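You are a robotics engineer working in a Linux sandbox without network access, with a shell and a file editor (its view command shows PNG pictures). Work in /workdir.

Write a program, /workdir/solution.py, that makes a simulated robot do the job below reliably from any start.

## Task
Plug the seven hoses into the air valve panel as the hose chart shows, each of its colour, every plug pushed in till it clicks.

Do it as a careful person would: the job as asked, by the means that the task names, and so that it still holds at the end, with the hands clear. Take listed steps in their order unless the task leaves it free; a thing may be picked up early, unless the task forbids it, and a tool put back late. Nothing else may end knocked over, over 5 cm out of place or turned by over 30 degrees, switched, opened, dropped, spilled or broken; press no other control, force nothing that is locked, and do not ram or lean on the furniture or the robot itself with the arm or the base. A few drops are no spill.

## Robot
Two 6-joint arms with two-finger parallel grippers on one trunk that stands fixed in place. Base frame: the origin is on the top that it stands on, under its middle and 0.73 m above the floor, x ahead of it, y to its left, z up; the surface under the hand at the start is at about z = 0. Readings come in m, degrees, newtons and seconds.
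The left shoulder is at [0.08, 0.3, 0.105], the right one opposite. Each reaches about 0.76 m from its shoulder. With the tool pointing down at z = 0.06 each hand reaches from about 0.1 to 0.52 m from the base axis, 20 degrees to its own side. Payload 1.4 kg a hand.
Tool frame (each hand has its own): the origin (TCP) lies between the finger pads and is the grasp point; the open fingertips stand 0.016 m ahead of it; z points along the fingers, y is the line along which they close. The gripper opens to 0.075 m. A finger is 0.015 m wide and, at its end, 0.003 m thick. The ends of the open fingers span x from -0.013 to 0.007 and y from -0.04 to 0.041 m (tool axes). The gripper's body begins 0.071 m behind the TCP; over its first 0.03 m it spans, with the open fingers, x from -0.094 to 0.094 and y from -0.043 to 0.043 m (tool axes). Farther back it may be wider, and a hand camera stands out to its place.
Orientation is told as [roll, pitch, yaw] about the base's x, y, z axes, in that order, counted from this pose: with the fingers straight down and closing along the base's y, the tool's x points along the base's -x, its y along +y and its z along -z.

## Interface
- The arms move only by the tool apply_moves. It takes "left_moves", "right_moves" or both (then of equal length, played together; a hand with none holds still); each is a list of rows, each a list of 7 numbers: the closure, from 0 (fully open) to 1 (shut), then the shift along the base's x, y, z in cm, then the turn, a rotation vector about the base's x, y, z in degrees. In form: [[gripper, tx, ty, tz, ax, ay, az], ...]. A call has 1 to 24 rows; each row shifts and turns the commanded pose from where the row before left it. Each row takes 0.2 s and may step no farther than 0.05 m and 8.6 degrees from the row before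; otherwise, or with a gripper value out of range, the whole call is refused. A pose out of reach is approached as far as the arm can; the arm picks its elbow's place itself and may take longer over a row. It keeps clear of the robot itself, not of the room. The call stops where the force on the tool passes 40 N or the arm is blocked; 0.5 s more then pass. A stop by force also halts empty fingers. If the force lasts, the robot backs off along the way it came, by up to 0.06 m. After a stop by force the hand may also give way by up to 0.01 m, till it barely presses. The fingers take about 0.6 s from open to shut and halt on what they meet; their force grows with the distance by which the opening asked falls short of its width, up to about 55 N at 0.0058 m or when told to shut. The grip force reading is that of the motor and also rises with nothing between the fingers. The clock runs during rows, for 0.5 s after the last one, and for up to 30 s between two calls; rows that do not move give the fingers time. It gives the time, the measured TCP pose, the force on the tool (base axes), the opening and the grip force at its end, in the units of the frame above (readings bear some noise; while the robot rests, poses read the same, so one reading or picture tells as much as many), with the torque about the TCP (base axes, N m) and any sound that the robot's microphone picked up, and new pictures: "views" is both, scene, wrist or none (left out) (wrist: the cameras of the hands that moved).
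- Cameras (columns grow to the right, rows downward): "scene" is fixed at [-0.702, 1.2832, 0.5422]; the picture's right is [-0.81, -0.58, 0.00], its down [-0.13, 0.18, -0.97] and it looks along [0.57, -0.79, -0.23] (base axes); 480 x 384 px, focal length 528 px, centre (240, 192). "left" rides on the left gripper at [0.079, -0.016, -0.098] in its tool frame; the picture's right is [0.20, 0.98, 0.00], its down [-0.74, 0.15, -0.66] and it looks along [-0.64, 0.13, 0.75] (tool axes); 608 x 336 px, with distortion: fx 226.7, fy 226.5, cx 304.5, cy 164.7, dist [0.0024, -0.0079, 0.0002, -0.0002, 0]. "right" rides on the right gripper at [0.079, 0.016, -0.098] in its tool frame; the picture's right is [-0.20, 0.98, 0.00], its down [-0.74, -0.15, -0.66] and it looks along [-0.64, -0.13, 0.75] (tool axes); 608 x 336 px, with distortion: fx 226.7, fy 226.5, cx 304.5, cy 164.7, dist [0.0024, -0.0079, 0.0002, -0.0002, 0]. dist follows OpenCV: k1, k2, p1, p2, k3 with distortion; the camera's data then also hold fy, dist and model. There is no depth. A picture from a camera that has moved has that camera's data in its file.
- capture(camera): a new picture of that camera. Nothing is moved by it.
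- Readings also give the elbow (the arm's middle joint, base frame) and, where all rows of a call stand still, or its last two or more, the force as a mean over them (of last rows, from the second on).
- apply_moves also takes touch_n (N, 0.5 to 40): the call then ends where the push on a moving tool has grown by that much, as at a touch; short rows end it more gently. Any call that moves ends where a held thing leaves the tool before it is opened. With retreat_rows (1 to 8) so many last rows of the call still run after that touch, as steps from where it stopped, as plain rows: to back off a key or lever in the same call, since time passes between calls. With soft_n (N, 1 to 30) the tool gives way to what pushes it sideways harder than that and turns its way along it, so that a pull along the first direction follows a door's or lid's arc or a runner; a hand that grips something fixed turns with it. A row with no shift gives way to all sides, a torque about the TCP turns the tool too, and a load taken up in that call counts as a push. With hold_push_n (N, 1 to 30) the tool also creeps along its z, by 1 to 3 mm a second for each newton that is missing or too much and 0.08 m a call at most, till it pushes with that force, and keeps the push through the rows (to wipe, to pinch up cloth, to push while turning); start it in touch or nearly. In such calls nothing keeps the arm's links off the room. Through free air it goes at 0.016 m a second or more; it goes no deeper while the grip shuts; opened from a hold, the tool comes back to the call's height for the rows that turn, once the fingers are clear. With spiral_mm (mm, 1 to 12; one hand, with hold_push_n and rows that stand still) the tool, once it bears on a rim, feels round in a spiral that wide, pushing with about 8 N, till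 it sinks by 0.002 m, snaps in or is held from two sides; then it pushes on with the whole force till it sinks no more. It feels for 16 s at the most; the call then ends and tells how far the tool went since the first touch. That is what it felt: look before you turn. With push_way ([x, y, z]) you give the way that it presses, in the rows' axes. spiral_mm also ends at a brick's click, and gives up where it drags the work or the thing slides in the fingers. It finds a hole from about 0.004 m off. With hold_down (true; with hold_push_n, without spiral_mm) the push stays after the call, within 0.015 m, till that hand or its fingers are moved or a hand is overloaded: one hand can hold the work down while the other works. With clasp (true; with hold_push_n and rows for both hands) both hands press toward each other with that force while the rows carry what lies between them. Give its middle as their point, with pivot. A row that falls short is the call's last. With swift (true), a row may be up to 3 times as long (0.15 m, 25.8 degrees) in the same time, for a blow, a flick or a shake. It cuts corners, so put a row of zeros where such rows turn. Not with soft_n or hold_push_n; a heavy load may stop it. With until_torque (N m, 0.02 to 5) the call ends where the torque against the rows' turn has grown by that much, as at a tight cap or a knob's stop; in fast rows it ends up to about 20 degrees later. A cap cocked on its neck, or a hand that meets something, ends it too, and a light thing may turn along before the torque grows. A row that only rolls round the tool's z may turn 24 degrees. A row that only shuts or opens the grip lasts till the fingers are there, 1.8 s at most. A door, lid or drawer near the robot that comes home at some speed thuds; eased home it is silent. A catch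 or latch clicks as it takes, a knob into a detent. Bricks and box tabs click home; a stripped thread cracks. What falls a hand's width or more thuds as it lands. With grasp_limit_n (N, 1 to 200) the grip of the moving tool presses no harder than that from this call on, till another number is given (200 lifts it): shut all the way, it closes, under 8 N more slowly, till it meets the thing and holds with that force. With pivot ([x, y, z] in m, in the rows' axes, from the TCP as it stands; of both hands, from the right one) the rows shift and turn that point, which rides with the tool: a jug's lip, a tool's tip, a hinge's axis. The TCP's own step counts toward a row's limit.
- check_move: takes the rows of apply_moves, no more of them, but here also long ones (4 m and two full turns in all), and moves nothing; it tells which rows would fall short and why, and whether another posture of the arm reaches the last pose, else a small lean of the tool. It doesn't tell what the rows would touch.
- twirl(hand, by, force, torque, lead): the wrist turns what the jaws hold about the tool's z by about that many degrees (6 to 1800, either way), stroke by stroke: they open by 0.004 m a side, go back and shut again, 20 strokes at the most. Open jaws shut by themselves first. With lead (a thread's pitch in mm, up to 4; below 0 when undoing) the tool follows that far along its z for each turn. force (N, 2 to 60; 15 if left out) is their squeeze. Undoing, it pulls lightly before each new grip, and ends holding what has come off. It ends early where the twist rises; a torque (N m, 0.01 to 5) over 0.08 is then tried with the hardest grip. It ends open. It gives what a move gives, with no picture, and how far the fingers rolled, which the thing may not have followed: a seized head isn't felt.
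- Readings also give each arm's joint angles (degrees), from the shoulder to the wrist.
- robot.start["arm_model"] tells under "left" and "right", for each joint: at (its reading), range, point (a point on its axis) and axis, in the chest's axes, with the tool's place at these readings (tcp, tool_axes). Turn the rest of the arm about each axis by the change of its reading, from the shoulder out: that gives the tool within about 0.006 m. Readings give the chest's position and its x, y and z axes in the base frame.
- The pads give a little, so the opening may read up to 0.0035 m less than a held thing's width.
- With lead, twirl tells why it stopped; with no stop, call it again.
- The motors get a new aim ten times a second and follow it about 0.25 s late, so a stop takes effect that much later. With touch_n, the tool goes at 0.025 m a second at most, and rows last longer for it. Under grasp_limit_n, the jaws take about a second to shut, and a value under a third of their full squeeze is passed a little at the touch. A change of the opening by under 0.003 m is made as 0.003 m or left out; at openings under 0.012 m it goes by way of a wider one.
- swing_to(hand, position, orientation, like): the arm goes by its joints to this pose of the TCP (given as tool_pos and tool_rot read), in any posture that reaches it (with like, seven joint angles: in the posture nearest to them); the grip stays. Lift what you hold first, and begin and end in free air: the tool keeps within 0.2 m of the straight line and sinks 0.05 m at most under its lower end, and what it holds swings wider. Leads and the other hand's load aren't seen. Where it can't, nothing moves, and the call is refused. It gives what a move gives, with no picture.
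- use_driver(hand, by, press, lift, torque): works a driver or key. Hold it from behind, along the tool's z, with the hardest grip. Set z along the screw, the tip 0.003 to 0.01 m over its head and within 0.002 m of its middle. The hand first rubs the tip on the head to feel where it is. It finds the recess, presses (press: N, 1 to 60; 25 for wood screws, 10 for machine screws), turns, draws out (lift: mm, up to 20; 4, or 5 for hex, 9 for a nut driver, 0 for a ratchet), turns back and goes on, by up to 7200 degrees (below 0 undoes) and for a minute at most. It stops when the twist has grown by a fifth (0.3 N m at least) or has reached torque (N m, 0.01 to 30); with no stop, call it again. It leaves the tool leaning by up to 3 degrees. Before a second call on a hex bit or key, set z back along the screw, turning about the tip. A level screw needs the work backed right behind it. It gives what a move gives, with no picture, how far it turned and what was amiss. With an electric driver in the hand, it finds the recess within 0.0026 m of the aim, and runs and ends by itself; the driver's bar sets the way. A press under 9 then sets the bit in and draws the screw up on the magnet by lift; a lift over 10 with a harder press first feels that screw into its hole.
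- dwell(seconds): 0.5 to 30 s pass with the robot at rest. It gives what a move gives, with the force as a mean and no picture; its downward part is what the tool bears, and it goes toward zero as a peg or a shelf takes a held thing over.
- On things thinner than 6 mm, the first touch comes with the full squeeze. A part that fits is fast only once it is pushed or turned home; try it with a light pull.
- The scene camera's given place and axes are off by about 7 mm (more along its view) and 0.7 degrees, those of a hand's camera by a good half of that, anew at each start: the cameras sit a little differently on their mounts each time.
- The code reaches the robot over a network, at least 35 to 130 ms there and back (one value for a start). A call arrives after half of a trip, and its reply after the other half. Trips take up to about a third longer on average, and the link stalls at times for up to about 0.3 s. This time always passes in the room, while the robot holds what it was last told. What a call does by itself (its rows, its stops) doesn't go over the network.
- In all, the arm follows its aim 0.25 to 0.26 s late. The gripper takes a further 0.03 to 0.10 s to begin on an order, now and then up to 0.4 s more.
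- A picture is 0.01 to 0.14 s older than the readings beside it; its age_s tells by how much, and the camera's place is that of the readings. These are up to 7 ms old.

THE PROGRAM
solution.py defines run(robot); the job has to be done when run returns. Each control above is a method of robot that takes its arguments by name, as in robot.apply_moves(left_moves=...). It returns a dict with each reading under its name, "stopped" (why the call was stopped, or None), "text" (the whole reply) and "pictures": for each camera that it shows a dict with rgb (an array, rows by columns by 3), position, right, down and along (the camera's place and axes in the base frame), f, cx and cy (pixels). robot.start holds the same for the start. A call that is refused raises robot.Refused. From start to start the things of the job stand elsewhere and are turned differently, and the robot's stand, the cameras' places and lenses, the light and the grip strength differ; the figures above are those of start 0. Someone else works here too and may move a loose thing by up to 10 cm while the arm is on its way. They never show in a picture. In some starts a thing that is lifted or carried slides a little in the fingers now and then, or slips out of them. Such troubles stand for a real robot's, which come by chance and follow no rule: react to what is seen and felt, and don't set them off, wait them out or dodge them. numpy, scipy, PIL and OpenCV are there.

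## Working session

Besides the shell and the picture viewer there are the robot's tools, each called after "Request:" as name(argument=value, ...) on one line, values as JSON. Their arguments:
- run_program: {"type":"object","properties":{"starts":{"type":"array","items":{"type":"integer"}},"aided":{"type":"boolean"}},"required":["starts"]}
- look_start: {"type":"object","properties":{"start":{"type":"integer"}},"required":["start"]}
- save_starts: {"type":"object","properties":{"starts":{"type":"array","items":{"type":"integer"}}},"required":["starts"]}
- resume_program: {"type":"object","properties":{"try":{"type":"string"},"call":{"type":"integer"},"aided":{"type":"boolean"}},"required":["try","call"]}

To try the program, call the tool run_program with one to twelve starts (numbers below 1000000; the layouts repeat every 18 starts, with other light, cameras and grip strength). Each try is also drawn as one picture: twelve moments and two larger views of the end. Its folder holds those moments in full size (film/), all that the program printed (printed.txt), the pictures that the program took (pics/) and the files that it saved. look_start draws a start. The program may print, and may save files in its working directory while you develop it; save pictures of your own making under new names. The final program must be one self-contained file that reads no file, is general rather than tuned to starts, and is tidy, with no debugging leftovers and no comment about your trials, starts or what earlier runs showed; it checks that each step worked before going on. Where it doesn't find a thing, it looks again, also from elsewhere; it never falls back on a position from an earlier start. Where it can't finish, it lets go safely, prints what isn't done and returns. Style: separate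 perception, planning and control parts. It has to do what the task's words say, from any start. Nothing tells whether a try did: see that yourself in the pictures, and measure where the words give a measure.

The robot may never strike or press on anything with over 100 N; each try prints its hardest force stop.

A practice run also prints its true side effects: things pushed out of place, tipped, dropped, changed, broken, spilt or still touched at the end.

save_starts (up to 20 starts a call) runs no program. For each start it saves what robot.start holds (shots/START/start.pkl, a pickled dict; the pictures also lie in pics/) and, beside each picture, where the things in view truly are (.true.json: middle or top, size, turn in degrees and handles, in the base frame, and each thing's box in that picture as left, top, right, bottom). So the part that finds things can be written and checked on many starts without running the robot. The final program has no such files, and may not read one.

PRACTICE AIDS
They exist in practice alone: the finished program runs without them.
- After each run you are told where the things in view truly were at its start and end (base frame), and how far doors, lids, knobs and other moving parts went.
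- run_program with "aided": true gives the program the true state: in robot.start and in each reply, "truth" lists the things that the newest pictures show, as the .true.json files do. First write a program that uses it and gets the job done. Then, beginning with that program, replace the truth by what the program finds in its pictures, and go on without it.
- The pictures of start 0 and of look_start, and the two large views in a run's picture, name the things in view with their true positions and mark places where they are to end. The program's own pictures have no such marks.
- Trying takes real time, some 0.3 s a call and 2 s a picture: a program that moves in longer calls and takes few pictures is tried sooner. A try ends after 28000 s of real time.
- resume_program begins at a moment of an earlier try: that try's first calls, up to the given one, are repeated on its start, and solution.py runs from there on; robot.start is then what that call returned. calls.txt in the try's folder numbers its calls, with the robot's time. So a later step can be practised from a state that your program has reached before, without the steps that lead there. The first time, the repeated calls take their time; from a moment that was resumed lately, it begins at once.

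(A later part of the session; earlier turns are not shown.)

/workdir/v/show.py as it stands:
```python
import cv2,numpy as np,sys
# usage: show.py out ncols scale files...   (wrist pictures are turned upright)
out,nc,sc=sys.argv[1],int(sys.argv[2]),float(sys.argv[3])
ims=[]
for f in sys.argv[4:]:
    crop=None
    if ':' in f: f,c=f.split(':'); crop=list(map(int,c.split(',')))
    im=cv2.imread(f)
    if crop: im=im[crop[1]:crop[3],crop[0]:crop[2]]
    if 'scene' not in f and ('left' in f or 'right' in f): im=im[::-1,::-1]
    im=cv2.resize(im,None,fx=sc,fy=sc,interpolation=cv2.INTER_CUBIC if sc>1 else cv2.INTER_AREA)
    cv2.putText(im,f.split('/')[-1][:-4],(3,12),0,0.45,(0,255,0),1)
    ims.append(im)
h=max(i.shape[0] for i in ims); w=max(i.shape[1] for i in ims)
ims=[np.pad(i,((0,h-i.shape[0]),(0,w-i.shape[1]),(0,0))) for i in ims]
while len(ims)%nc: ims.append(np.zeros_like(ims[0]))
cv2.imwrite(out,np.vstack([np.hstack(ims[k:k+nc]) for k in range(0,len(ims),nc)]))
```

Request:
resume_program(try="017_start2", call=112, aided=true)

```text
start 2: the program ran to its end; ended at 133 s after 11 calls; force stops 0; side effects: none; picture: runs/018_start2/film.png
truly, at the start (base frame, m): blue air hose middle [0.168, 0.238, 0.003]; blue hose plug middle [0.15, 0.158, 0.006], turned 160.0 degrees; blue hose plug middle [0.195, 0.161, 0.006], turned 164.0 degrees; blue air hose middle [0.213, -0.31, 0.003]; blue hose plug middle [0.209, -0.228, 0.006], turned 150.0 degrees; blue hose plug middle [0.253, -0.239, 0.006], turned 138.0 degrees; blue air hose middle [0.33, -0.332, 0.003]; blue hose plug middle [0.309, -0.253, 0.006], turned 162.0 degrees; blue hose plug middle [0.354, -0.254, 0.006], turned 150.0 degrees; yellow air hose middle [0.277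, 0.346, 0.003]; yellow hose plug middle [0.281, 0.24, 0.006], turned 162.0 degrees; yellow hose plug middle [0.324, 0.251, 0.006], turned 170.0 degrees; yellow air hose middle [0.393, -0.353, 0.003]; yellow hose plug middle [0.399, -0.247, 0.006], turned 136.0 degrees; yellow hose plug middle [0.442, -0.259, 0.006], turned 138.0 degrees; red air hose middle [0.456, 0.354, 0.003]
truly, at the end (base frame, m): blue air hose middle [0.26, 0.029, 0.113]; blue hose plug middle [0.245, 0.017, 0.023], turned -26.0 degrees; blue hose plug middle [0.283, 0.062, 0.049], turned -19.0 degrees; blue air hose middle [0.213, -0.31, 0.003]; blue hose plug middle [0.209, -0.228, 0.006], turned 150.0 degrees; blue hose plug middle [0.253, -0.239, 0.006], turned 138.0 degrees; blue air hose middle [0.33, -0.332, 0.003]; blue hose plug middle [0.309, -0.253, 0.006], turned 162.0 degrees; blue hose plug middle [0.354, -0.254, 0.006], turned 150.0 degrees; yellow air hose middle [0.277, 0.346, 0.003]; yellow hose plug middle [0.281, 0.24, 0.006], turned 162.0 degrees; yellow hose plug middle [0.324, 0.251, 0.006], turned 170.0 degrees; yellow air hose middle [0.393, -0.353, 0.003]; yellow hose plug middle [0.399, -0.247, 0.006], turned 136.0 degrees; yellow hose plug middle [0.442, -0.259, 0.006], turned 138.0 degrees; red air hose middle [0.456, 0.354, 0.003]
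```

```bash
cd /workdir; cut -c1-170 runs/018*/dev.txt; P=runs/018_start2/pics; python3 v/show.py v/t.png 2 1 $(ls $P/*.png | tail -4)
```

```text
[114] lgo left err mm [ 0.95 -0.41  4.15] dq [-0.12 -0.58 -0.24 -0.2  -0.1   0.03] F [-2.3  2.  -2. ] w 0.075
[115] jgo left err mm [-0.12 -1.61 -0.56] dq [ 0.73 -0.2   0.3  -0.6   0.64  0.5 ] F [ 1.  -0.8  1.8] w 0.075
[116] panel left 289 [372.32  20.78  -2.67]
[('blue hose plug', array([0.24, 0.02, 0.02]), 9), ('blue hose plug', array([0.28, 0.06, 0.05]), 0)]
[117] jgo left err mm [-1.31  0.31 -1.19] dq [ 0.01 -0.1   0.34 -0.06 -0.28 -0.1 ] F [-0.4  1.9 -1.7] w 0.075
[118] panel left 313 [372.35  20.85  -2.77]
[119] jgo left err mm [-1.45  1.77  1.19] dq [-0.29 -0.29  0.04  0.28  0.16 -0.12] F [-3.3  0.3 -2. ] w 0.075
[120] jgo right err mm [-3.49  0.39 -1.72] dq [ 0.51 -0.68  1.13 -0.83  0.3   0.68] F [-2.9 -0.8 -1.3] w 0.075
[121] panel right 265 [372.    20.54  -3.99]
[122] jgo right err mm [ 0.89 -0.98 -0.28] dq [-0.27  0.48 -0.52  0.59 -0.28 -0.75] F [-1.7 -2.3 -2.3] w 0.075
[123] panel right 316 [372.21  20.61  -3.28]
== checkpoint e call 123
```

View /workdir/v/t.png

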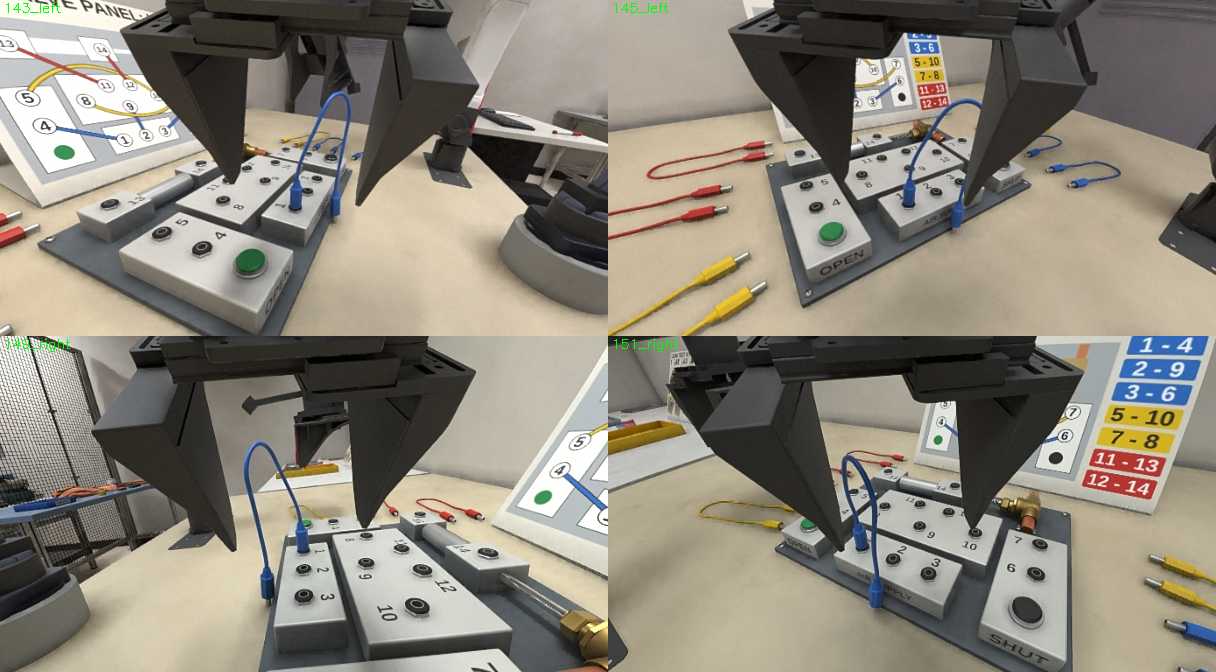

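```bash
cd /workdir; ls; wc -l src/*.py dev/*.py; cat src/a_model.py src/b_geometry.py
```

```text
dev
pics
runs
shots
solution.py
src
start0
v
   58 src/a_model.py
  214 src/b_geometry.py
  270 src/c_track.py
   88 src/d_plug.py
  108 src/g_arm.py
   48 dev/ba.py
   21 dev/ba2.py
   30 dev/ba3.py
   71 dev/ba4.py
   42 dev/base.py
   22 dev/cam.py
   20 dev/e1.py
   26 dev/e2.py
   26 dev/e3.py
   41 dev/err1.py
   60 dev/fing.py
   13 dev/fr.py
   38 dev/harness.py
   37 dev/kin.py
   24 dev/lib.py
   42 dev/x1.py
   16 dev/x10.py
   24 dev/x11.py
   11 dev/x12.py
   21 dev/x2.py
   16 dev/x3.py
   17 dev/x4.py
   13 dev/x5.py
   33 dev/x6.py
   35 dev/x7.py
   19 dev/x8.py
   22 dev/x9.py
   55 dev/xlib.py
 1581 total
"""Plugs the seven air hoses into the valve panel as the hose chart shows.

Parts: the known shapes, geometry, perception, planning, control and the job.
Lengths are in metres, joint angles in degrees, other angles in radians.
"""
import copy
import math
from dataclasses import dataclass, field

import cv2
import numpy as np
from scipy.ndimage import map_coordinates
from scipy.spatial import cKDTree
from scipy.spatial.transform import Rotation

# ======================================================================================
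# Known shapes
# ======================================================================================

MM = 0.001
UP = np.array([0.0, 0.0, 1.0])
SIDES = ("left", "right")

# The hose chart: colour and the two sockets of each hose.
CHART = (("red", 11, 13), ("red", 12, 14), ("yellow", 5, 10), ("yellow", 7, 8),
         ("blue", 2, 9), ("blue", 1, 4), ("blue", 3, 6))
COLOURS = ("red", "yellow", "blue")

# The panel in its own frame: x towards the chart, y to the left, z up from the table.
PLATE_TOP, BLOCK_TOP, COLLAR_MID, COLLAR_TOP = 0.0074, 0.0338, 0.0385, 0.0397
COLLAR_RING, COLLAR_ROUND = 0.00662, 0.00107
SOCKETS = {n: np.array(xy) * MM for n, xy in {
    1: (-82, 42), 2: (-82, 0), 3: (-82, -42), 4: (-35, 135), 5: (10, 135), 6: (-35, -135),
    7: (10, -135), 8: (-2, 66), 9: (-20, 0), 10: (-2, -66), 11: (24, 22), 12: (24, -22),
    13: (95, 125), 14: (95, -5)}.items()}
BUTTONS = np.array([(-79, 132), (-79, -132)]) * MM
PLATE = np.array([-118.0, 131.6, -174.8, 174.8]) * MM
BLOCKS = np.array([(-104.9, 27.8, 100.2, 162.2), (-104.9, 27.8, -162.2, -100.2),
                   (-42.9, 45.8, -89.6, 89.6), (-104.9, -52.3, -67.6, 67.6),
                   (71.7, 117.4, 95.3, 144.5), (71.7, 117.4, -24.5, 24.5)]) * MM
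# Cylinder, piston rod and brass valve as boxes (x0, x1, y0, y1, z0, z1).
FITTINGS = np.array([(81, 108, 24, 96, 0, 33), (91, 98, -78, -24, 0, 24),
                     (80, 109, -130, -72, 0, 36), (44, 140, -130, -105, 0, 34)]) * MM

# The plug along its axis, from the middle of the hexagonal body towards the stem.
BODY_HALF, BODY_FLAT, STEM_END, STEM_RADIUS = 0.0122, 0.00635, 0.0262, 0.003
BODY_RINGS = ((0.0057, BODY_HALF), (BODY_FLAT, 0.0116), (BODY_FLAT, -0.0116), (0.0057, -BODY_HALF))
CONE_END, CONE_RADII, HOSE_RADIUS = -0.020, (0.005, 0.0033), 0.002

# Outline of the two fingers as the left camera sees them (tool frame, fingers shut).
# The right gripper is the mirror image.
FINGER_OUTLINES = (
    np.array([(-46.9, -1.2, -42.3), (-11.2, -0.1, 13.7), (6.8, 0.3, 16.2), (7.0, -2.6, 14.2),
              (7.2, -7.2, -12.1), (9.1, -23.7, -55.3), (9.2, -23.7, -63.0),
              (-10.4, -23.3, -63.4)]) * MM,
    np.array([(-44.6, 0.6, -37.3), (-5.5, 0.3, 14.7), (7.2, 0.3, 14.8), (7.2, 3.0, 14.5),
              (7.2, 7.8, -11.9), (7.9, 22.7, -49.5), (8.2, 22.5, -71.7)]) * MM)
FULL_OPENING = 0.075


# ======================================================================================
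# Geometry
# ======================================================================================

def unit(v):
    return v / np.maximum(np.linalg.norm(v, axis=-1, keepdims=True), 1e-12)


def turn(rotvec):
    return cv2.Rodrigues(np.asarray(rotvec, float))[0]


def turn_between(R_from, R_to):
    return Rotation.from_matrix(R_to @ R_from.T).as_rotvec()


def heading(angle):
    return np.array([math.cos(angle), math.sin(angle), 0.0])


def skew(v):
    return np.array([[0, -v[2], v[1]], [v[2], 0, -v[0]], [-v[1], v[0], 0]])


@dataclass
class Pose:
    p: np.ndarray
    R: np.ndarray

    def __matmul__(self, other):
        return Pose(self.p + self.R @ other.p, self.R @ other.R)

    def inverse(self):
        return Pose(-self.R.T @ self.p, self.R.T)

    def apply(self, points):
        return np.asarray(points) @ self.R.T + self.p

    def local(self, points):
        return (np.asarray(points) - self.p) @ self.R

    def shifted(self, shift):
        return Pose(self.p + shift, self.R)

    def moved(self, twist):
        return Pose(self.p + twist[:3], turn(twist[3:]) @ self.R)

    def twist_to(self, other):
        return np.r_[other.p - self.p, turn_between(self.R, other.R)]


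def box_distance(points, boxes):
    """Signed distance from each point to each box (x0, x1, y0, y1, z0, z1)."""
    gap = np.maximum(boxes[:, 0::2] - points[:, None], points[:, None] - boxes[:, 1::2])
    return np.linalg.norm(np.maximum(gap, 0), axis=2) + np.minimum(gap.max(2), 0)


def hidden_by(boxes, eye, points):
    """Which points lie behind one of the boxes, seen from the eye."""
    ray = points - eye
    ray = np.where(np.abs(ray) < 1e-9, 1e-9, ray)[:, None]
    near, far = (boxes[:, 0::2] - eye) / ray, (boxes[:, 1::2] - eye) / ray
    enter, leave = np.minimum(near, far).max(2), np.maximum(near, far).min(2)
    return ((enter < leave) & (enter < 1) & (leave > 0)).any(1)


def panel_boxes(shrink=0.0):
    """Everything solid on the panel, in its frame."""
    blocks = np.c_[BLOCKS, np.zeros(len(BLOCKS)), np.full(len(BLOCKS), BLOCK_TOP)]
    buttons = [(x - 0.014, x + 0.014, y - 0.014, y + 0.014, 0, BLOCK_TOP + 0.009)
               for x, y in BUTTONS]
    return np.vstack([blocks, FITTINGS, buttons]) + shrink * np.array([1, -1, 1, -1, 0, -1])


class Kinematics:
    """Closed-form model of one arm: base yaw, three pitch joints, wrist yaw and roll."""

    UPPER, FORE, BEND, WRIST, HAND, ASIDE, SHOULDER = 0.264, 0.2522, 0.2402, 0.074, 0.1662, 0.044, 0.02

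    def __init__(self, side, model, chest):
        self.sign = 1 if side == "left" else -1
        self.base = np.array(chest) + [model["point"][0][0], model["point"][0][1], model["point"][1][2]]
        self.low, self.high = np.delete(np.array(model["range"]), 2, axis=0).T

    def chain(self, q):
        """The tool's pose, and a point on each joint's axis with that axis."""
        a = np.radians(q)
        out = heading(-self.sign * a[0])
        across = np.array([-out[1], out[0], 0.0])

        def pitched(angle):
            return math.sin(angle) * out + math.cos(angle) * UP

        shoulder = self.base + self.SHOULDER * out
        elbow = shoulder + self.UPPER * pitched(a[1])
        wrist = elbow + self.FORE * pitched(a[1] + a[2] - self.BEND)
        pitch, yaw, roll = a[1] + a[2] + a[3], self.sign * (a[4] - math.pi / 2), -self.sign * a[5]
        hub = wrist + self.WRIST * pitched(pitch)
        x0 = pitched(pitch + math.pi / 2)
        z = math.cos(yaw) * pitched(pitch) + math.sin(yaw) * across
        y0 = math.cos(yaw) * across - math.sin(yaw) * pitched(pitch)
        x = math.cos(roll) * x0 + math.sin(roll) * y0
        y = math.cos(roll) * y0 - math.sin(roll) * x0
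        tool = Pose(hub + self.HAND * z + self.ASIDE * x, np.array([x, y, z]).T)
        axes = np.array([-self.sign * UP, across, across, across, -self.sign * x0, -self.sign * z])
        return tool, np.array([self.base, shoulder, elbow, wrist, hub, hub]), axes

    def forward(self, q):
        return self.chain(q)[0]

    def inverse(self, tool):
        x, z = tool.R[:, 0], tool.R[:, 2]
        hub = tool.p - self.HAND * z - self.ASIDE * x - self.base
        swing = math.atan2(hub[1], hub[0])
        out = heading(swing)
        across = np.array([-out[1], out[0], 0.0])
        pitch = math.atan2(z @ out, z[2]) % (2 * math.pi)
        yaw = math.asin(max(-1.0, min(1.0, z @ across)))
        r = math.hypot(hub[0], hub[1]) - self.SHOULDER - self.WRIST * math.sin(pitch)
        h = hub[2] - self.WRIST * math.cos(pitch)
        cos_elbow = (r * r + h * h - self.UPPER ** 2 - self.FORE ** 2) / (2 * self.UPPER * self.FORE)
        if abs(cos_elbow) >= 1:
            return None
        bend = math.acos(cos_elbow)
        lift = math.atan2(r, h) - math.atan2(self.FORE * math.sin(bend), self.UPPER + self.FORE * cos_elbow)
        x0 = math.cos(pitch) * out - math.sin(pitch) * UP
        y0 = math.cos(yaw) * across - math.sin(yaw) * (math.sin(pitch) * out + math.cos(pitch) * UP)
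        roll = math.atan2(x @ y0, x @ x0)
        elbow = bend + self.BEND
        return np.degrees([-self.sign * swing, lift, elbow, pitch - lift - elbow,
                           self.sign * yaw + math.pi / 2, -self.sign * roll])

    def margin(self, q):
        """Degrees to the nearest joint limit or to the stretched elbow."""
        if q is None:
            return -90.0
        return float(min((q - self.low).min(), (self.high - q).min(), q[2] - 26))

    def gravity_torques(self, q):
        tool, at, axes = self.chain(q)
        masses = ((1, 1.3, (at[1] + at[2]) / 2), (2, 1.0, (at[2] + at[3]) / 2),
                  (3, 0.45, (at[3] + at[4]) / 2), (4, 1.0, at[4] + 0.05 * tool.R[:, 2]))
        torques = np.zeros(6)
        for link, mass, centre in masses:
            lever = centre - at[:link + 1]
            torques[:link + 1] += 9.81 * mass * (lever[:, 0] * axes[:link + 1, 1]
                                                 - lever[:, 1] * axes[:link + 1, 0])
        return torques


class View:
    """One picture with the lens and the pose (right, down, along) of its camera."""

    def __init__(self, picture):
        self.rgb = np.ascontiguousarray(picture["rgb"][..., :3])
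        self.grey = cv2.GaussianBlur(self.rgb.astype(np.float32).mean(2), (0, 0), 0.5)
        u, _, vt = np.linalg.svd(np.column_stack([picture["right"], picture["down"], picture["along"]]))
        self.pose = Pose(np.array(picture["position"], float), u @ vt)
        self.focal = np.array([picture["f"], picture.get("fy", picture["f"])])
        self.centre = np.array([picture["cx"], picture["cy"]])
        self.dist = np.array(picture.get("dist", np.zeros(5)), float)
        self.size = np.array(self.grey.shape[::-1])
        self.blocked = np.zeros(self.grey.shape, bool)
        red, green, blue = cv2.GaussianBlur(self.rgb.astype(np.float32), (0, 0), 0.5).transpose(2, 0, 1)
        tints = np.array([red - 1.2 * green, green - 1.2 * blue, blue - np.maximum(red, 0.6 * green)])
        # From 0 to 1, how surely a pixel has each of the hoses' colours.
        self.colours = np.clip(tints / (np.array([red, green, blue]) + 12) / 0.42, 0, 1)

    def at(self, pose):
        other = copy.copy(self)
        other.pose = pose
        return other

    def _distortion(self, x, y):
        k1, k2, p1, p2, k3 = self.dist
        r2 = np.minimum(x * x + y * y, 4.0)
        gain = r2 * (k1 + r2 * (k2 + r2 * k3))
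        return (x * gain + 2 * p1 * x * y + p2 * (r2 + 2 * x * x),
                y * gain + 2 * p2 * x * y + p1 * (r2 + 2 * y * y))

    def project(self, points):
        local = self.pose.local(points)
        depth = np.maximum(local[..., 2], 1e-3)
        x, y = np.clip(local[..., 0] / depth, -20, 20), np.clip(local[..., 1] / depth, -20, 20)
        dx, dy = self._distortion(x, y)
        return np.stack([x + dx, y + dy], -1) * self.focal + self.centre

    def rays(self, pixels):
        seen = (np.asarray(pixels, float) - self.centre) / self.focal
        x, y = seen[..., 0], seen[..., 1]
        for _ in range(4):
            dx, dy = self._distortion(x, y)
            x, y = seen[..., 0] - dx, seen[..., 1] - dy
        return unit(np.stack([x, y, np.ones_like(x)], -1) @ self.pose.R.T)

    def on_level(self, pixels, z):
        rays = self.rays(pixels)
        return self.pose.p + rays * ((z - self.pose.p[2]) / np.minimum(rays[..., 2], -1e-3))[..., None]

    def depth(self, points):
        return self.pose.local(points)[..., 2]

    def shows(self, points, border=3):
        """Which points lie in the picture and not behind the gripper."""
        pixels = self.project(points)
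        inside = ((pixels >= border) & (pixels <= self.size - 1 - border)).all(-1)
        index = np.clip(np.rint(pixels), 0, self.size - 1).astype(int)
        return inside & (self.depth(points) > 0.02) & ~self.blocked[index[..., 1], index[..., 0]]

    def sample(self, image, points):
        pixels = self.project(points)
        return map_coordinates(image, [pixels[..., 1], pixels[..., 0]], order=1, mode="nearest")
```

```bash
cd /workdir; cat src/c_track.py src/d_plug.py
```

```text
# ======================================================================================
# Perception: edges, the gripper and the panel
# ======================================================================================

def edge_normals(view, points, tangents, outward):
    """Picture positions of edge points and the unit normals that point outward there."""
    pixels = view.project(points)
    along = view.project(points + 1e-4 * tangents) - pixels
    normals = unit(np.stack([-along[:, 1], along[:, 0]], 1))
    side = ((view.project(points + 1e-4 * outward) - pixels) * normals).sum(1)
    return pixels, normals * np.where(side < 0, -1, 1)[:, None]


def find_edges(image, pixels, normals, reach):
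    """Offset and strength of the steepest rise of the image along each normal."""
    steps = np.arange(-reach - 1, reach + 1.01, 0.5)
    along = np.stack([-normals[:, 1], normals[:, 0]], 1)
    line = pixels[:, None] + steps[:, None] * normals[:, None]
    profile = sum(map_coordinates(image, (line + k * along[:, None]).T[::-1], order=1, mode="nearest").T
                  for k in (-0.7, 0.0, 0.7)) / 3
    slope = profile[:, 2:] - profile[:, :-2]
    best = (slope[:, 1:-1] * (1 - 0.4 * (steps[2:-2] / reach) ** 2)).argmax(1) + 1
    before, peak, after = (slope[np.arange(len(slope)), best + k] for k in (-1, 0, 1))
    fraction = np.clip(0.5 * (before - after) / np.minimum(before - 2 * peak + after, -1e-6), -1, 1)
    return steps[best + 1] + 0.5 * fraction, peak * (np.abs(fraction) < 1)


def best_shift(image, pixels, normals, reach, cap):
    """The shift of the whole outline that lays it on the most rising edges."""
    smooth = cv2.GaussianBlur(image, (0, 0), 1.2)
    gy, gx = np.gradient(smooth)
    grid = np.arange(-reach, reach + 1, 1 if reach < 10 else 2)
    shifts = np.stack(np.meshgrid(grid, grid), -1).reshape(-1, 2)
    spots = np.clip(np.rint(pixels).astype(int) + shifts[:, None], 0, np.array(image.shape[::-1]) - 1)
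    x, y = spots[..., 0], spots[..., 1]
    rise = gx[y, x] * normals[:, 0] + gy[y, x] * normals[:, 1]
    return shifts[np.clip(rise, -cap, cap).sum(1).argmax()]


def robust_step(residual, x, prior_information, scale, noise):
    """A few Gauss-Newton steps on pixel residuals; also returns what the picture alone tells."""
    steps = np.eye(len(x)) * 1e-6
    errors = residual(x)
    jacobian = np.stack([(residual(x + step) - errors) / 1e-6 for step in steps], 1)
    change = np.zeros(len(x))
    for _ in range(6):
        weights = 1 / (1 + ((errors + jacobian @ change) / scale) ** 2) ** 2 / noise ** 2
        information = jacobian.T @ (weights[:, None] * jacobian)
        change = -np.linalg.solve(information + prior_information,
                                  jacobian.T @ (weights * errors) + prior_information @ x)
    return x + change, information, errors + jacobian @ change


def fit_camera(view, image, outline, covariance, reaches, least_rise, shift_reach):
    """Moves the camera so that a known outline falls on the picture's edges.

    outline(view) gives points, tangents and the directions in which the image gets brighter.
    Returns the twist, its information, and which outline points found their edge.
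    """
    prior, twist = np.linalg.inv(covariance), np.zeros(6)
    information, matched = np.zeros((6, 6)), np.zeros(0, bool)
    for reach in (None,) * (shift_reach > 3) + tuple(reaches):
        current = view.at(view.pose.moved(twist))
        points, tangents, outward = outline(current)
        if len(points) < 12:
            return twist, np.zeros((6, 6)), np.zeros(len(points), bool)
        pixels, normals = edge_normals(current, points, tangents, outward)
        if reach is None:
            found = np.ones(len(points), bool)
            targets = pixels + best_shift(image, pixels, normals, shift_reach, least_rise)
        else:
            offsets, rise = find_edges(image, pixels, normals, reach)
            found, targets = rise > least_rise, pixels + offsets[:, None] * normals

        def residual(t):
            return ((view.at(view.pose.moved(t)).project(points) - targets) * normals).sum(1)[found]

        scale = 50.0 if reach is None else 0.35 * reach + 0.1
        twist, information, errors = robust_step(residual, twist, prior, scale, 20.0 if reach is None else 0.7)
        matched = found.copy()
        matched[found] = np.abs(errors) < 0.7
    return twist, information, matched


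def finger_outline(side, opening):
    """Edge points of both fingers in the tool frame."""
    mirror = np.array([1, 1 if side == "left" else -1, 1])
    points, tangents, outward = [], [], []
    for sign, corners in zip((-1, 1), FINGER_OUTLINES):
        corners = corners + [0, sign * opening / 2, 0]
        inner = corners.mean(0)
        for k, (a, b) in enumerate(zip(corners, corners[1:])):
            count = {1: 3, 2: 1}.get(k, 10)
            for t in np.arange(1, count + 1) / (count + 1):
                points.append(a + t * (b - a))
                tangents.append(unit(b - a))
                outward.append(points[-1] - inner)
    return np.array(points) * mirror, np.array(tangents) * mirror, np.array(outward) * mirror


def gripper_mask(view, side, opening, grow=3):
    """The pixels that the gripper covers; the view's pose is given in the tool frame."""
    mirror = np.array([1, 1 if side == "left" else -1, 1])
    roots = (np.array([(-10, -24, -100), (-60, 0, -70)]), np.array([(8, 23, -100), (8, -36, -80), (-3, -36, -66),
                                                                    (-60, 0, -66)]))
    shapes = [np.vstack([corners, root * MM]) + [0, sign * opening / 2, 0]
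              for sign, corners, root in zip((-1, 1), FINGER_OUTLINES, roots)]
    shapes.append(np.array([(-25, -46, -66), (-25, 46, -66), (8, 46, -100), (8, -46, -100)]) * MM)
    mask = np.zeros(view.grey.shape, np.uint8)
    for shape in shapes:
        cv2.fillPoly(mask, [np.rint(view.project(shape * mirror)).astype(np.int32)], 1)
    return cv2.dilate(mask, np.ones((2 * grow + 1,) * 2, np.uint8)) > 0


def panel_outline(eye, filled=()):
    """Edge points of the panel that an eye at this place in the panel's frame can see."""
    points, tangents, outward = [], [], []
    for rectangle in (*BLOCKS, PLATE):
        is_plate = rectangle is PLATE
        for k, level in enumerate(rectangle):
            axis, sign = k // 2, 2 * (k % 2) - 1
            if is_plate and (k == 0 or (eye[axis] - level) * sign > 0):
                continue
            start, end = rectangle[2 - 2 * axis:4 - 2 * axis]
            for t in np.arange(start + 0.005, end - 0.004, 0.009):
                point = np.array([level, level, PLATE_TOP if is_plate else BLOCK_TOP])
                point[1 - axis] = t
                points.append(point)
                tangents.append(np.eye(3)[1 - axis])
                outward.append(np.eye(3)[axis] * (sign if is_plate else -sign))
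    radial = np.array([heading(a) for a in np.arange(12) * math.pi / 6])
    around = np.cross(UP, radial)
    for number, place in SOCKETS.items():
        if number not in filled:
            ring = np.r_[place, COLLAR_MID] + COLLAR_RING * radial
            normals = unit(np.cross(around, ring - eye))
            normals *= np.sign((normals * radial).sum(1))[:, None]
            points += list(ring + COLLAR_ROUND * normals)
            tangents += list(around)
            outward += list(normals)
    points = np.array(points)
    plugs = [(x - 0.008, x + 0.008, y - 0.008, y + 0.008, 0, 0.07) for x, y in (SOCKETS[n] for n in filled)]
    seen = ~hidden_by(np.vstack([panel_boxes(0.0008), *plugs]), eye, points)
    return points[seen], np.array(tangents)[seen], np.array(outward)[seen]


def track_panel(view, covariance, filled=()):
    """Corrects a view, given in the panel's frame, by the panel's edges."""
    coloured = cv2.dilate((view.colours.max(0) > 0.5).astype(np.float32), np.ones((3, 3), np.uint8))

    def outline(current):
        points, tangents, outward = panel_outline(current.pose.p, filled)
        keep = current.shows(points) & (current.sample(coloured, points) < 0.3)
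        return points[keep], tangents[keep], outward[keep]

    distance = max(np.linalg.norm(view.pose.p), 0.12)
    spread = math.sqrt(np.trace(covariance[:3, :3]) / distance ** 2 + np.trace(covariance[3:, 3:]))
    shift_reach = int(min(2 * spread * view.focal[0], 36))
    reaches = (8, 6, 4, 3, 2, 2) if shift_reach > 12 else (4, 3, 2, 2)
    return fit_camera(view, view.grey, outline, covariance, reaches, 7.0, shift_reach)


class Calibration:
    """Kalman filter for where the panel, the tools and the hand cameras truly are.

    Its state: the panel's x, y and yaw, and for each arm the joints' offsets, their sag under
    gravity, the camera's place on its mount and a rest that fades as the arm moves on.
    """

    SPREADS = np.r_[[0.03] * 6, [0.002] * 6, [0.003] * 3, [0.006] * 3, [0.0004] * 3, [0.0018] * 6]
    OFFSET, SAG, MOUNT, DRIFT, SLACK = slice(0, 6), slice(6, 12), slice(12, 18), slice(18, 21), slice(21, 27)

    def __init__(self, kinematics, mounts):
        self.kinematics, self.mounts = kinematics, mounts
        self.state = np.zeros(3 + 2 * len(self.SPREADS))
        self.covariance = np.diag(np.r_[0.015, 0.015, 0.05, self.SPREADS, self.SPREADS] ** 2)
        self.last_q = {}

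    def _span(self, side):
        first = 3 + SIDES.index(side) * len(self.SPREADS)
        return slice(first, first + len(self.SPREADS))

    @property
    def panel(self):
        return Pose(np.r_[self.state[:2], 0.0], turn(UP * self.state[2]))

    def mount(self, side):
        return self.mounts[side].moved(self.state[self._span(side)][self.MOUNT])

    def _joint_error(self, side, q):
        x = self.state[self._span(side)]
        return np.degrees(x[self.OFFSET] + x[self.SLACK] + x[self.SAG] * self.kinematics[side].gravity_torques(q))

    def tool(self, side, q):
        """The tool's true pose at these joint readings."""
        drift = self.state[self._span(side)][self.DRIFT]
        return self.kinematics[side].forward(q + self._joint_error(side, q)).shifted(drift)

    def joints(self, side, tool):
        """The joint readings at which the tool truly has this pose, or None."""
        q = self.kinematics[side].inverse(tool.shifted(-self.state[self._span(side)][self.DRIFT]))
        return None if q is None else q - self._joint_error(side, q - self._joint_error(side, q))

    def camera(self, side, q):
        return self.tool(side, q) @ self.mount(side)

    def arm_moved(self, side, q):
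        travel = np.abs(q - self.last_q.get(side, q)).max()
        self.last_q[side] = q
        rest = np.arange(self.DRIFT.start, self.SLACK.stop)
        index, keep = self._span(side).start + rest, math.exp(-travel / 30)
        self.state[index] *= keep
        self.covariance[index] *= keep
        self.covariance[:, index] *= keep
        self.covariance[index, index] += (1 - keep ** 2) * self.SPREADS[rest] ** 2

    def _update(self, jacobian, twist, information, floor):
        """Takes in a fitted twist; the fit had this filter's own spread as its prior."""
        spread = jacobian @ self.covariance @ jacobian.T
        evidence = (information + np.linalg.inv(spread)) @ twist
        soften = np.linalg.inv(np.eye(6) + information @ np.diag(np.repeat(floor, 3) ** 2))
        information, evidence = soften @ information, soften @ evidence
        gain = self.covariance @ jacobian.T @ np.linalg.inv(np.eye(6) + information @ spread)
        self.state += gain @ evidence
        self.covariance -= gain @ information @ jacobian @ self.covariance
        self.covariance = (self.covariance + self.covariance.T) / 2

    def see_fingers(self, side, view, opening):
        """Learns the camera's place on its mount from the open fingers."""
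        jacobian = np.zeros((6, len(self.state)))
        jacobian[:, self._span(side)][:, self.MOUNT] = np.eye(6)
        spread = jacobian @ self.covariance @ jacobian.T
        outline, mount = finger_outline(side, opening), self.mount(side)
        image = 250 * np.log(view.grey + 150)
        starts = [np.zeros(6)] + [s * np.sqrt(np.diag(spread)) * (np.arange(6) == k)
                                  for k in range(3) for s in (-1.5, 1.5)]
        fits = []
        for start in starts:
            twist, _, matched = fit_camera(view.at(mount.moved(start)), image, lambda _: outline, spread,
                                           (12, 8, 5, 3, 2), 6.0, 0)
            fits.append((matched.mean(), start + twist))
            if matched.mean() > 0.85:
                break
        share, twist = max(fits, key=lambda fit: fit[0])
        if share < 0.6:
            return False
        _, information, _ = fit_camera(view.at(mount.moved(twist)), image, lambda _: outline, spread, (2,), 6.0, 0)
        self._update(jacobian, twist, information, (1e-4, 1e-3))
        return True

    def see_panel(self, side, q, view, filled):
        """Learns from the panel's edges in a hand camera's picture; returns how many matched."""
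        panel, tool, camera = self.panel, self.tool(side, q), self.camera(side, q)
        _, at, axes = self.kinematics[side].chain(q)
        by_joint = np.vstack([np.cross(axes, camera.p - at).T, axes.T])
        jacobian = np.zeros((6, len(self.state)))
        jacobian[:2, :2] = -np.eye(2)
        jacobian[:, 2] = -np.r_[np.cross(UP, camera.p - panel.p), UP]
        jacobian[:, self._span(side)] = np.hstack([
            by_joint, by_joint * self.kinematics[side].gravity_torques(q), np.kron(np.eye(2), tool.R),
            np.eye(6)[:, :3], by_joint])
        jacobian = np.kron(np.eye(2), panel.R.T) @ jacobian
        spread = jacobian @ self.covariance @ jacobian.T
        twist, information, matched = track_panel(view.at(panel.inverse() @ camera), spread, filled)
        if matched.sum() < 45 or matched.mean() < 0.45:
            return 0
        self._update(jacobian, twist, information, (1e-4, 4e-4))
        return int(matched.sum())


# ======================================================================================
# Perception: plugs and hoses
# ======================================================================================

def plug_pose(centre, axis):
    """A plug's frame: z from the hose towards the stem, x as far up as it can be."""
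    z = unit(np.asarray(axis, float))
    y = unit(np.cross(z, UP if abs(z[2]) < 0.95 else [1.0, 0.0, 0.0]))
    return Pose(np.asarray(centre, float), np.column_stack([np.cross(y, z), y, z]))


def plug_outline(view, pose):
    """Points (in the plug's frame) on the outline of its coloured part, with tangents and normals."""
    ring = np.array([heading(a) for a in np.radians(np.arange(30, 390, 60))]) / math.cos(math.pi / 6)
    corners = np.vstack([ring * radius + UP * z for radius, z in BODY_RINGS])
    pixels = view.project(pose.apply(corners))
    hull = cv2.convexHull(pixels.astype(np.float32), returnPoints=False)[:, 0]
    points, tangents = [], []
    for a, b in zip(hull, np.roll(hull, -1)):
        count = int(np.linalg.norm(corners[b] - corners[a]) / 0.0018 + 0.5)
        points += [corners[a] + (corners[b] - corners[a]) * (k + 0.5) / count for k in range(count)]
        tangents += [unit(corners[b] - corners[a])] * count
    points, tangents = np.array(points), np.array(tangents)
    eye = pose.local(view.pose.p)
    aside = unit(np.cross(UP, eye))
    front = points[:, 2] > 0
    clear = np.abs(points @ aside) > np.where(front, (STEM_RADIUS + 0.0006) * (eye[2] > -0.2 * np.linalg.norm(eye)),
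                                              CONE_RADII[0] + 0.0006)
    points, tangents = points[clear], tangents[clear]
    outward = points.copy()
    if abs(unit(eye)[2]) < 0.6:
        for sign in (-1, 1):
            root, end = sign * aside * CONE_RADII[0] - UP * BODY_HALF, sign * aside * CONE_RADII[1] + UP * CONE_END
            cone = root + np.outer((0.5, 0.65, 0.8), end - root)
            points, tangents = np.vstack([points, cone]), np.vstack([tangents, [unit(end - root)] * 3])
            outward = np.vstack([outward, [sign * aside] * 3])
    return points, tangents, outward


def colour_midpoints(view, pixels, normals):
    """How far along each normal the colour is half way between those on both sides of an edge."""
    steps = np.arange(-2, 2.01, 0.5)
    line = (pixels[:, None] + steps[:, None] * normals[:, None]).astype(np.float32)
    profile = cv2.remap(view.rgb, line[..., 0], line[..., 1], cv2.INTER_LINEAR,
                        borderMode=cv2.BORDER_REPLICATE).astype(float)
    across = profile[:, -1] - profile[:, 0]
    share = ((profile - profile[:, :1]) * across[:, None]).sum(2) / ((across ** 2).sum(1)[:, None] + 1)
    return np.clip(2.25 - 0.5 * np.clip(share, 0, 1).sum(1), -1, 1)


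def fit_plug(views, colour, guess, spread, reaches=(4, 3, 2, 2), hides=None):
    """Fits the plug's outline to one or more views.

    spread is the guess's standard error in the plug's own frame (shift, then turn).
    Returns the pose, the share of its outline that met an edge, and the fit's covariance.
    """
    prior, twist = np.diag(1 / np.asarray(spread) ** 2), np.zeros(6)
    channel = COLOURS.index(colour)

    def pose_at(t):
        return guess @ Pose(t[:3], turn(t[3:]))

    for reach in reaches:
        pose, marks, count = pose_at(twist), [], 0
        for view in views:
            points, tangents, outward = plug_outline(view, pose)
            world = pose.apply(points)
            keep = view.shows(world) & (True if hides is None else ~hides(view, world))
            if not keep.any():
                continue
            pixels, normals = edge_normals(view, world[keep], tangents[keep] @ pose.R.T, -outward[keep] @ pose.R.T)
            offsets, rise = find_edges(view.colours[channel], pixels, normals, reach)
            offsets += colour_midpoints(view, pixels + offsets[:, None] * normals, normals)
            found = rise > 0.1
            marks.append((view, points[keep][found], (pixels + offsets[:, None] * normals)[found], normals[found]))
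            count += keep.sum()
        if sum(len(mark[1]) for mark in marks) < 8:
            return guess, 0.0, np.linalg.inv(prior)

        def residual(t):
            moved = pose_at(t)
            return np.concatenate([((view.project(moved.apply(points)) - targets) * normals).sum(1)
                                   for view, points, targets, normals in marks])

        twist, information, errors = robust_step(residual, twist, prior, 0.5 * reach + 0.2, 0.5)
    return pose_at(twist), float((np.abs(errors) < 0.7).sum() / max(count, 20)), np.linalg.inv(information + prior)
```

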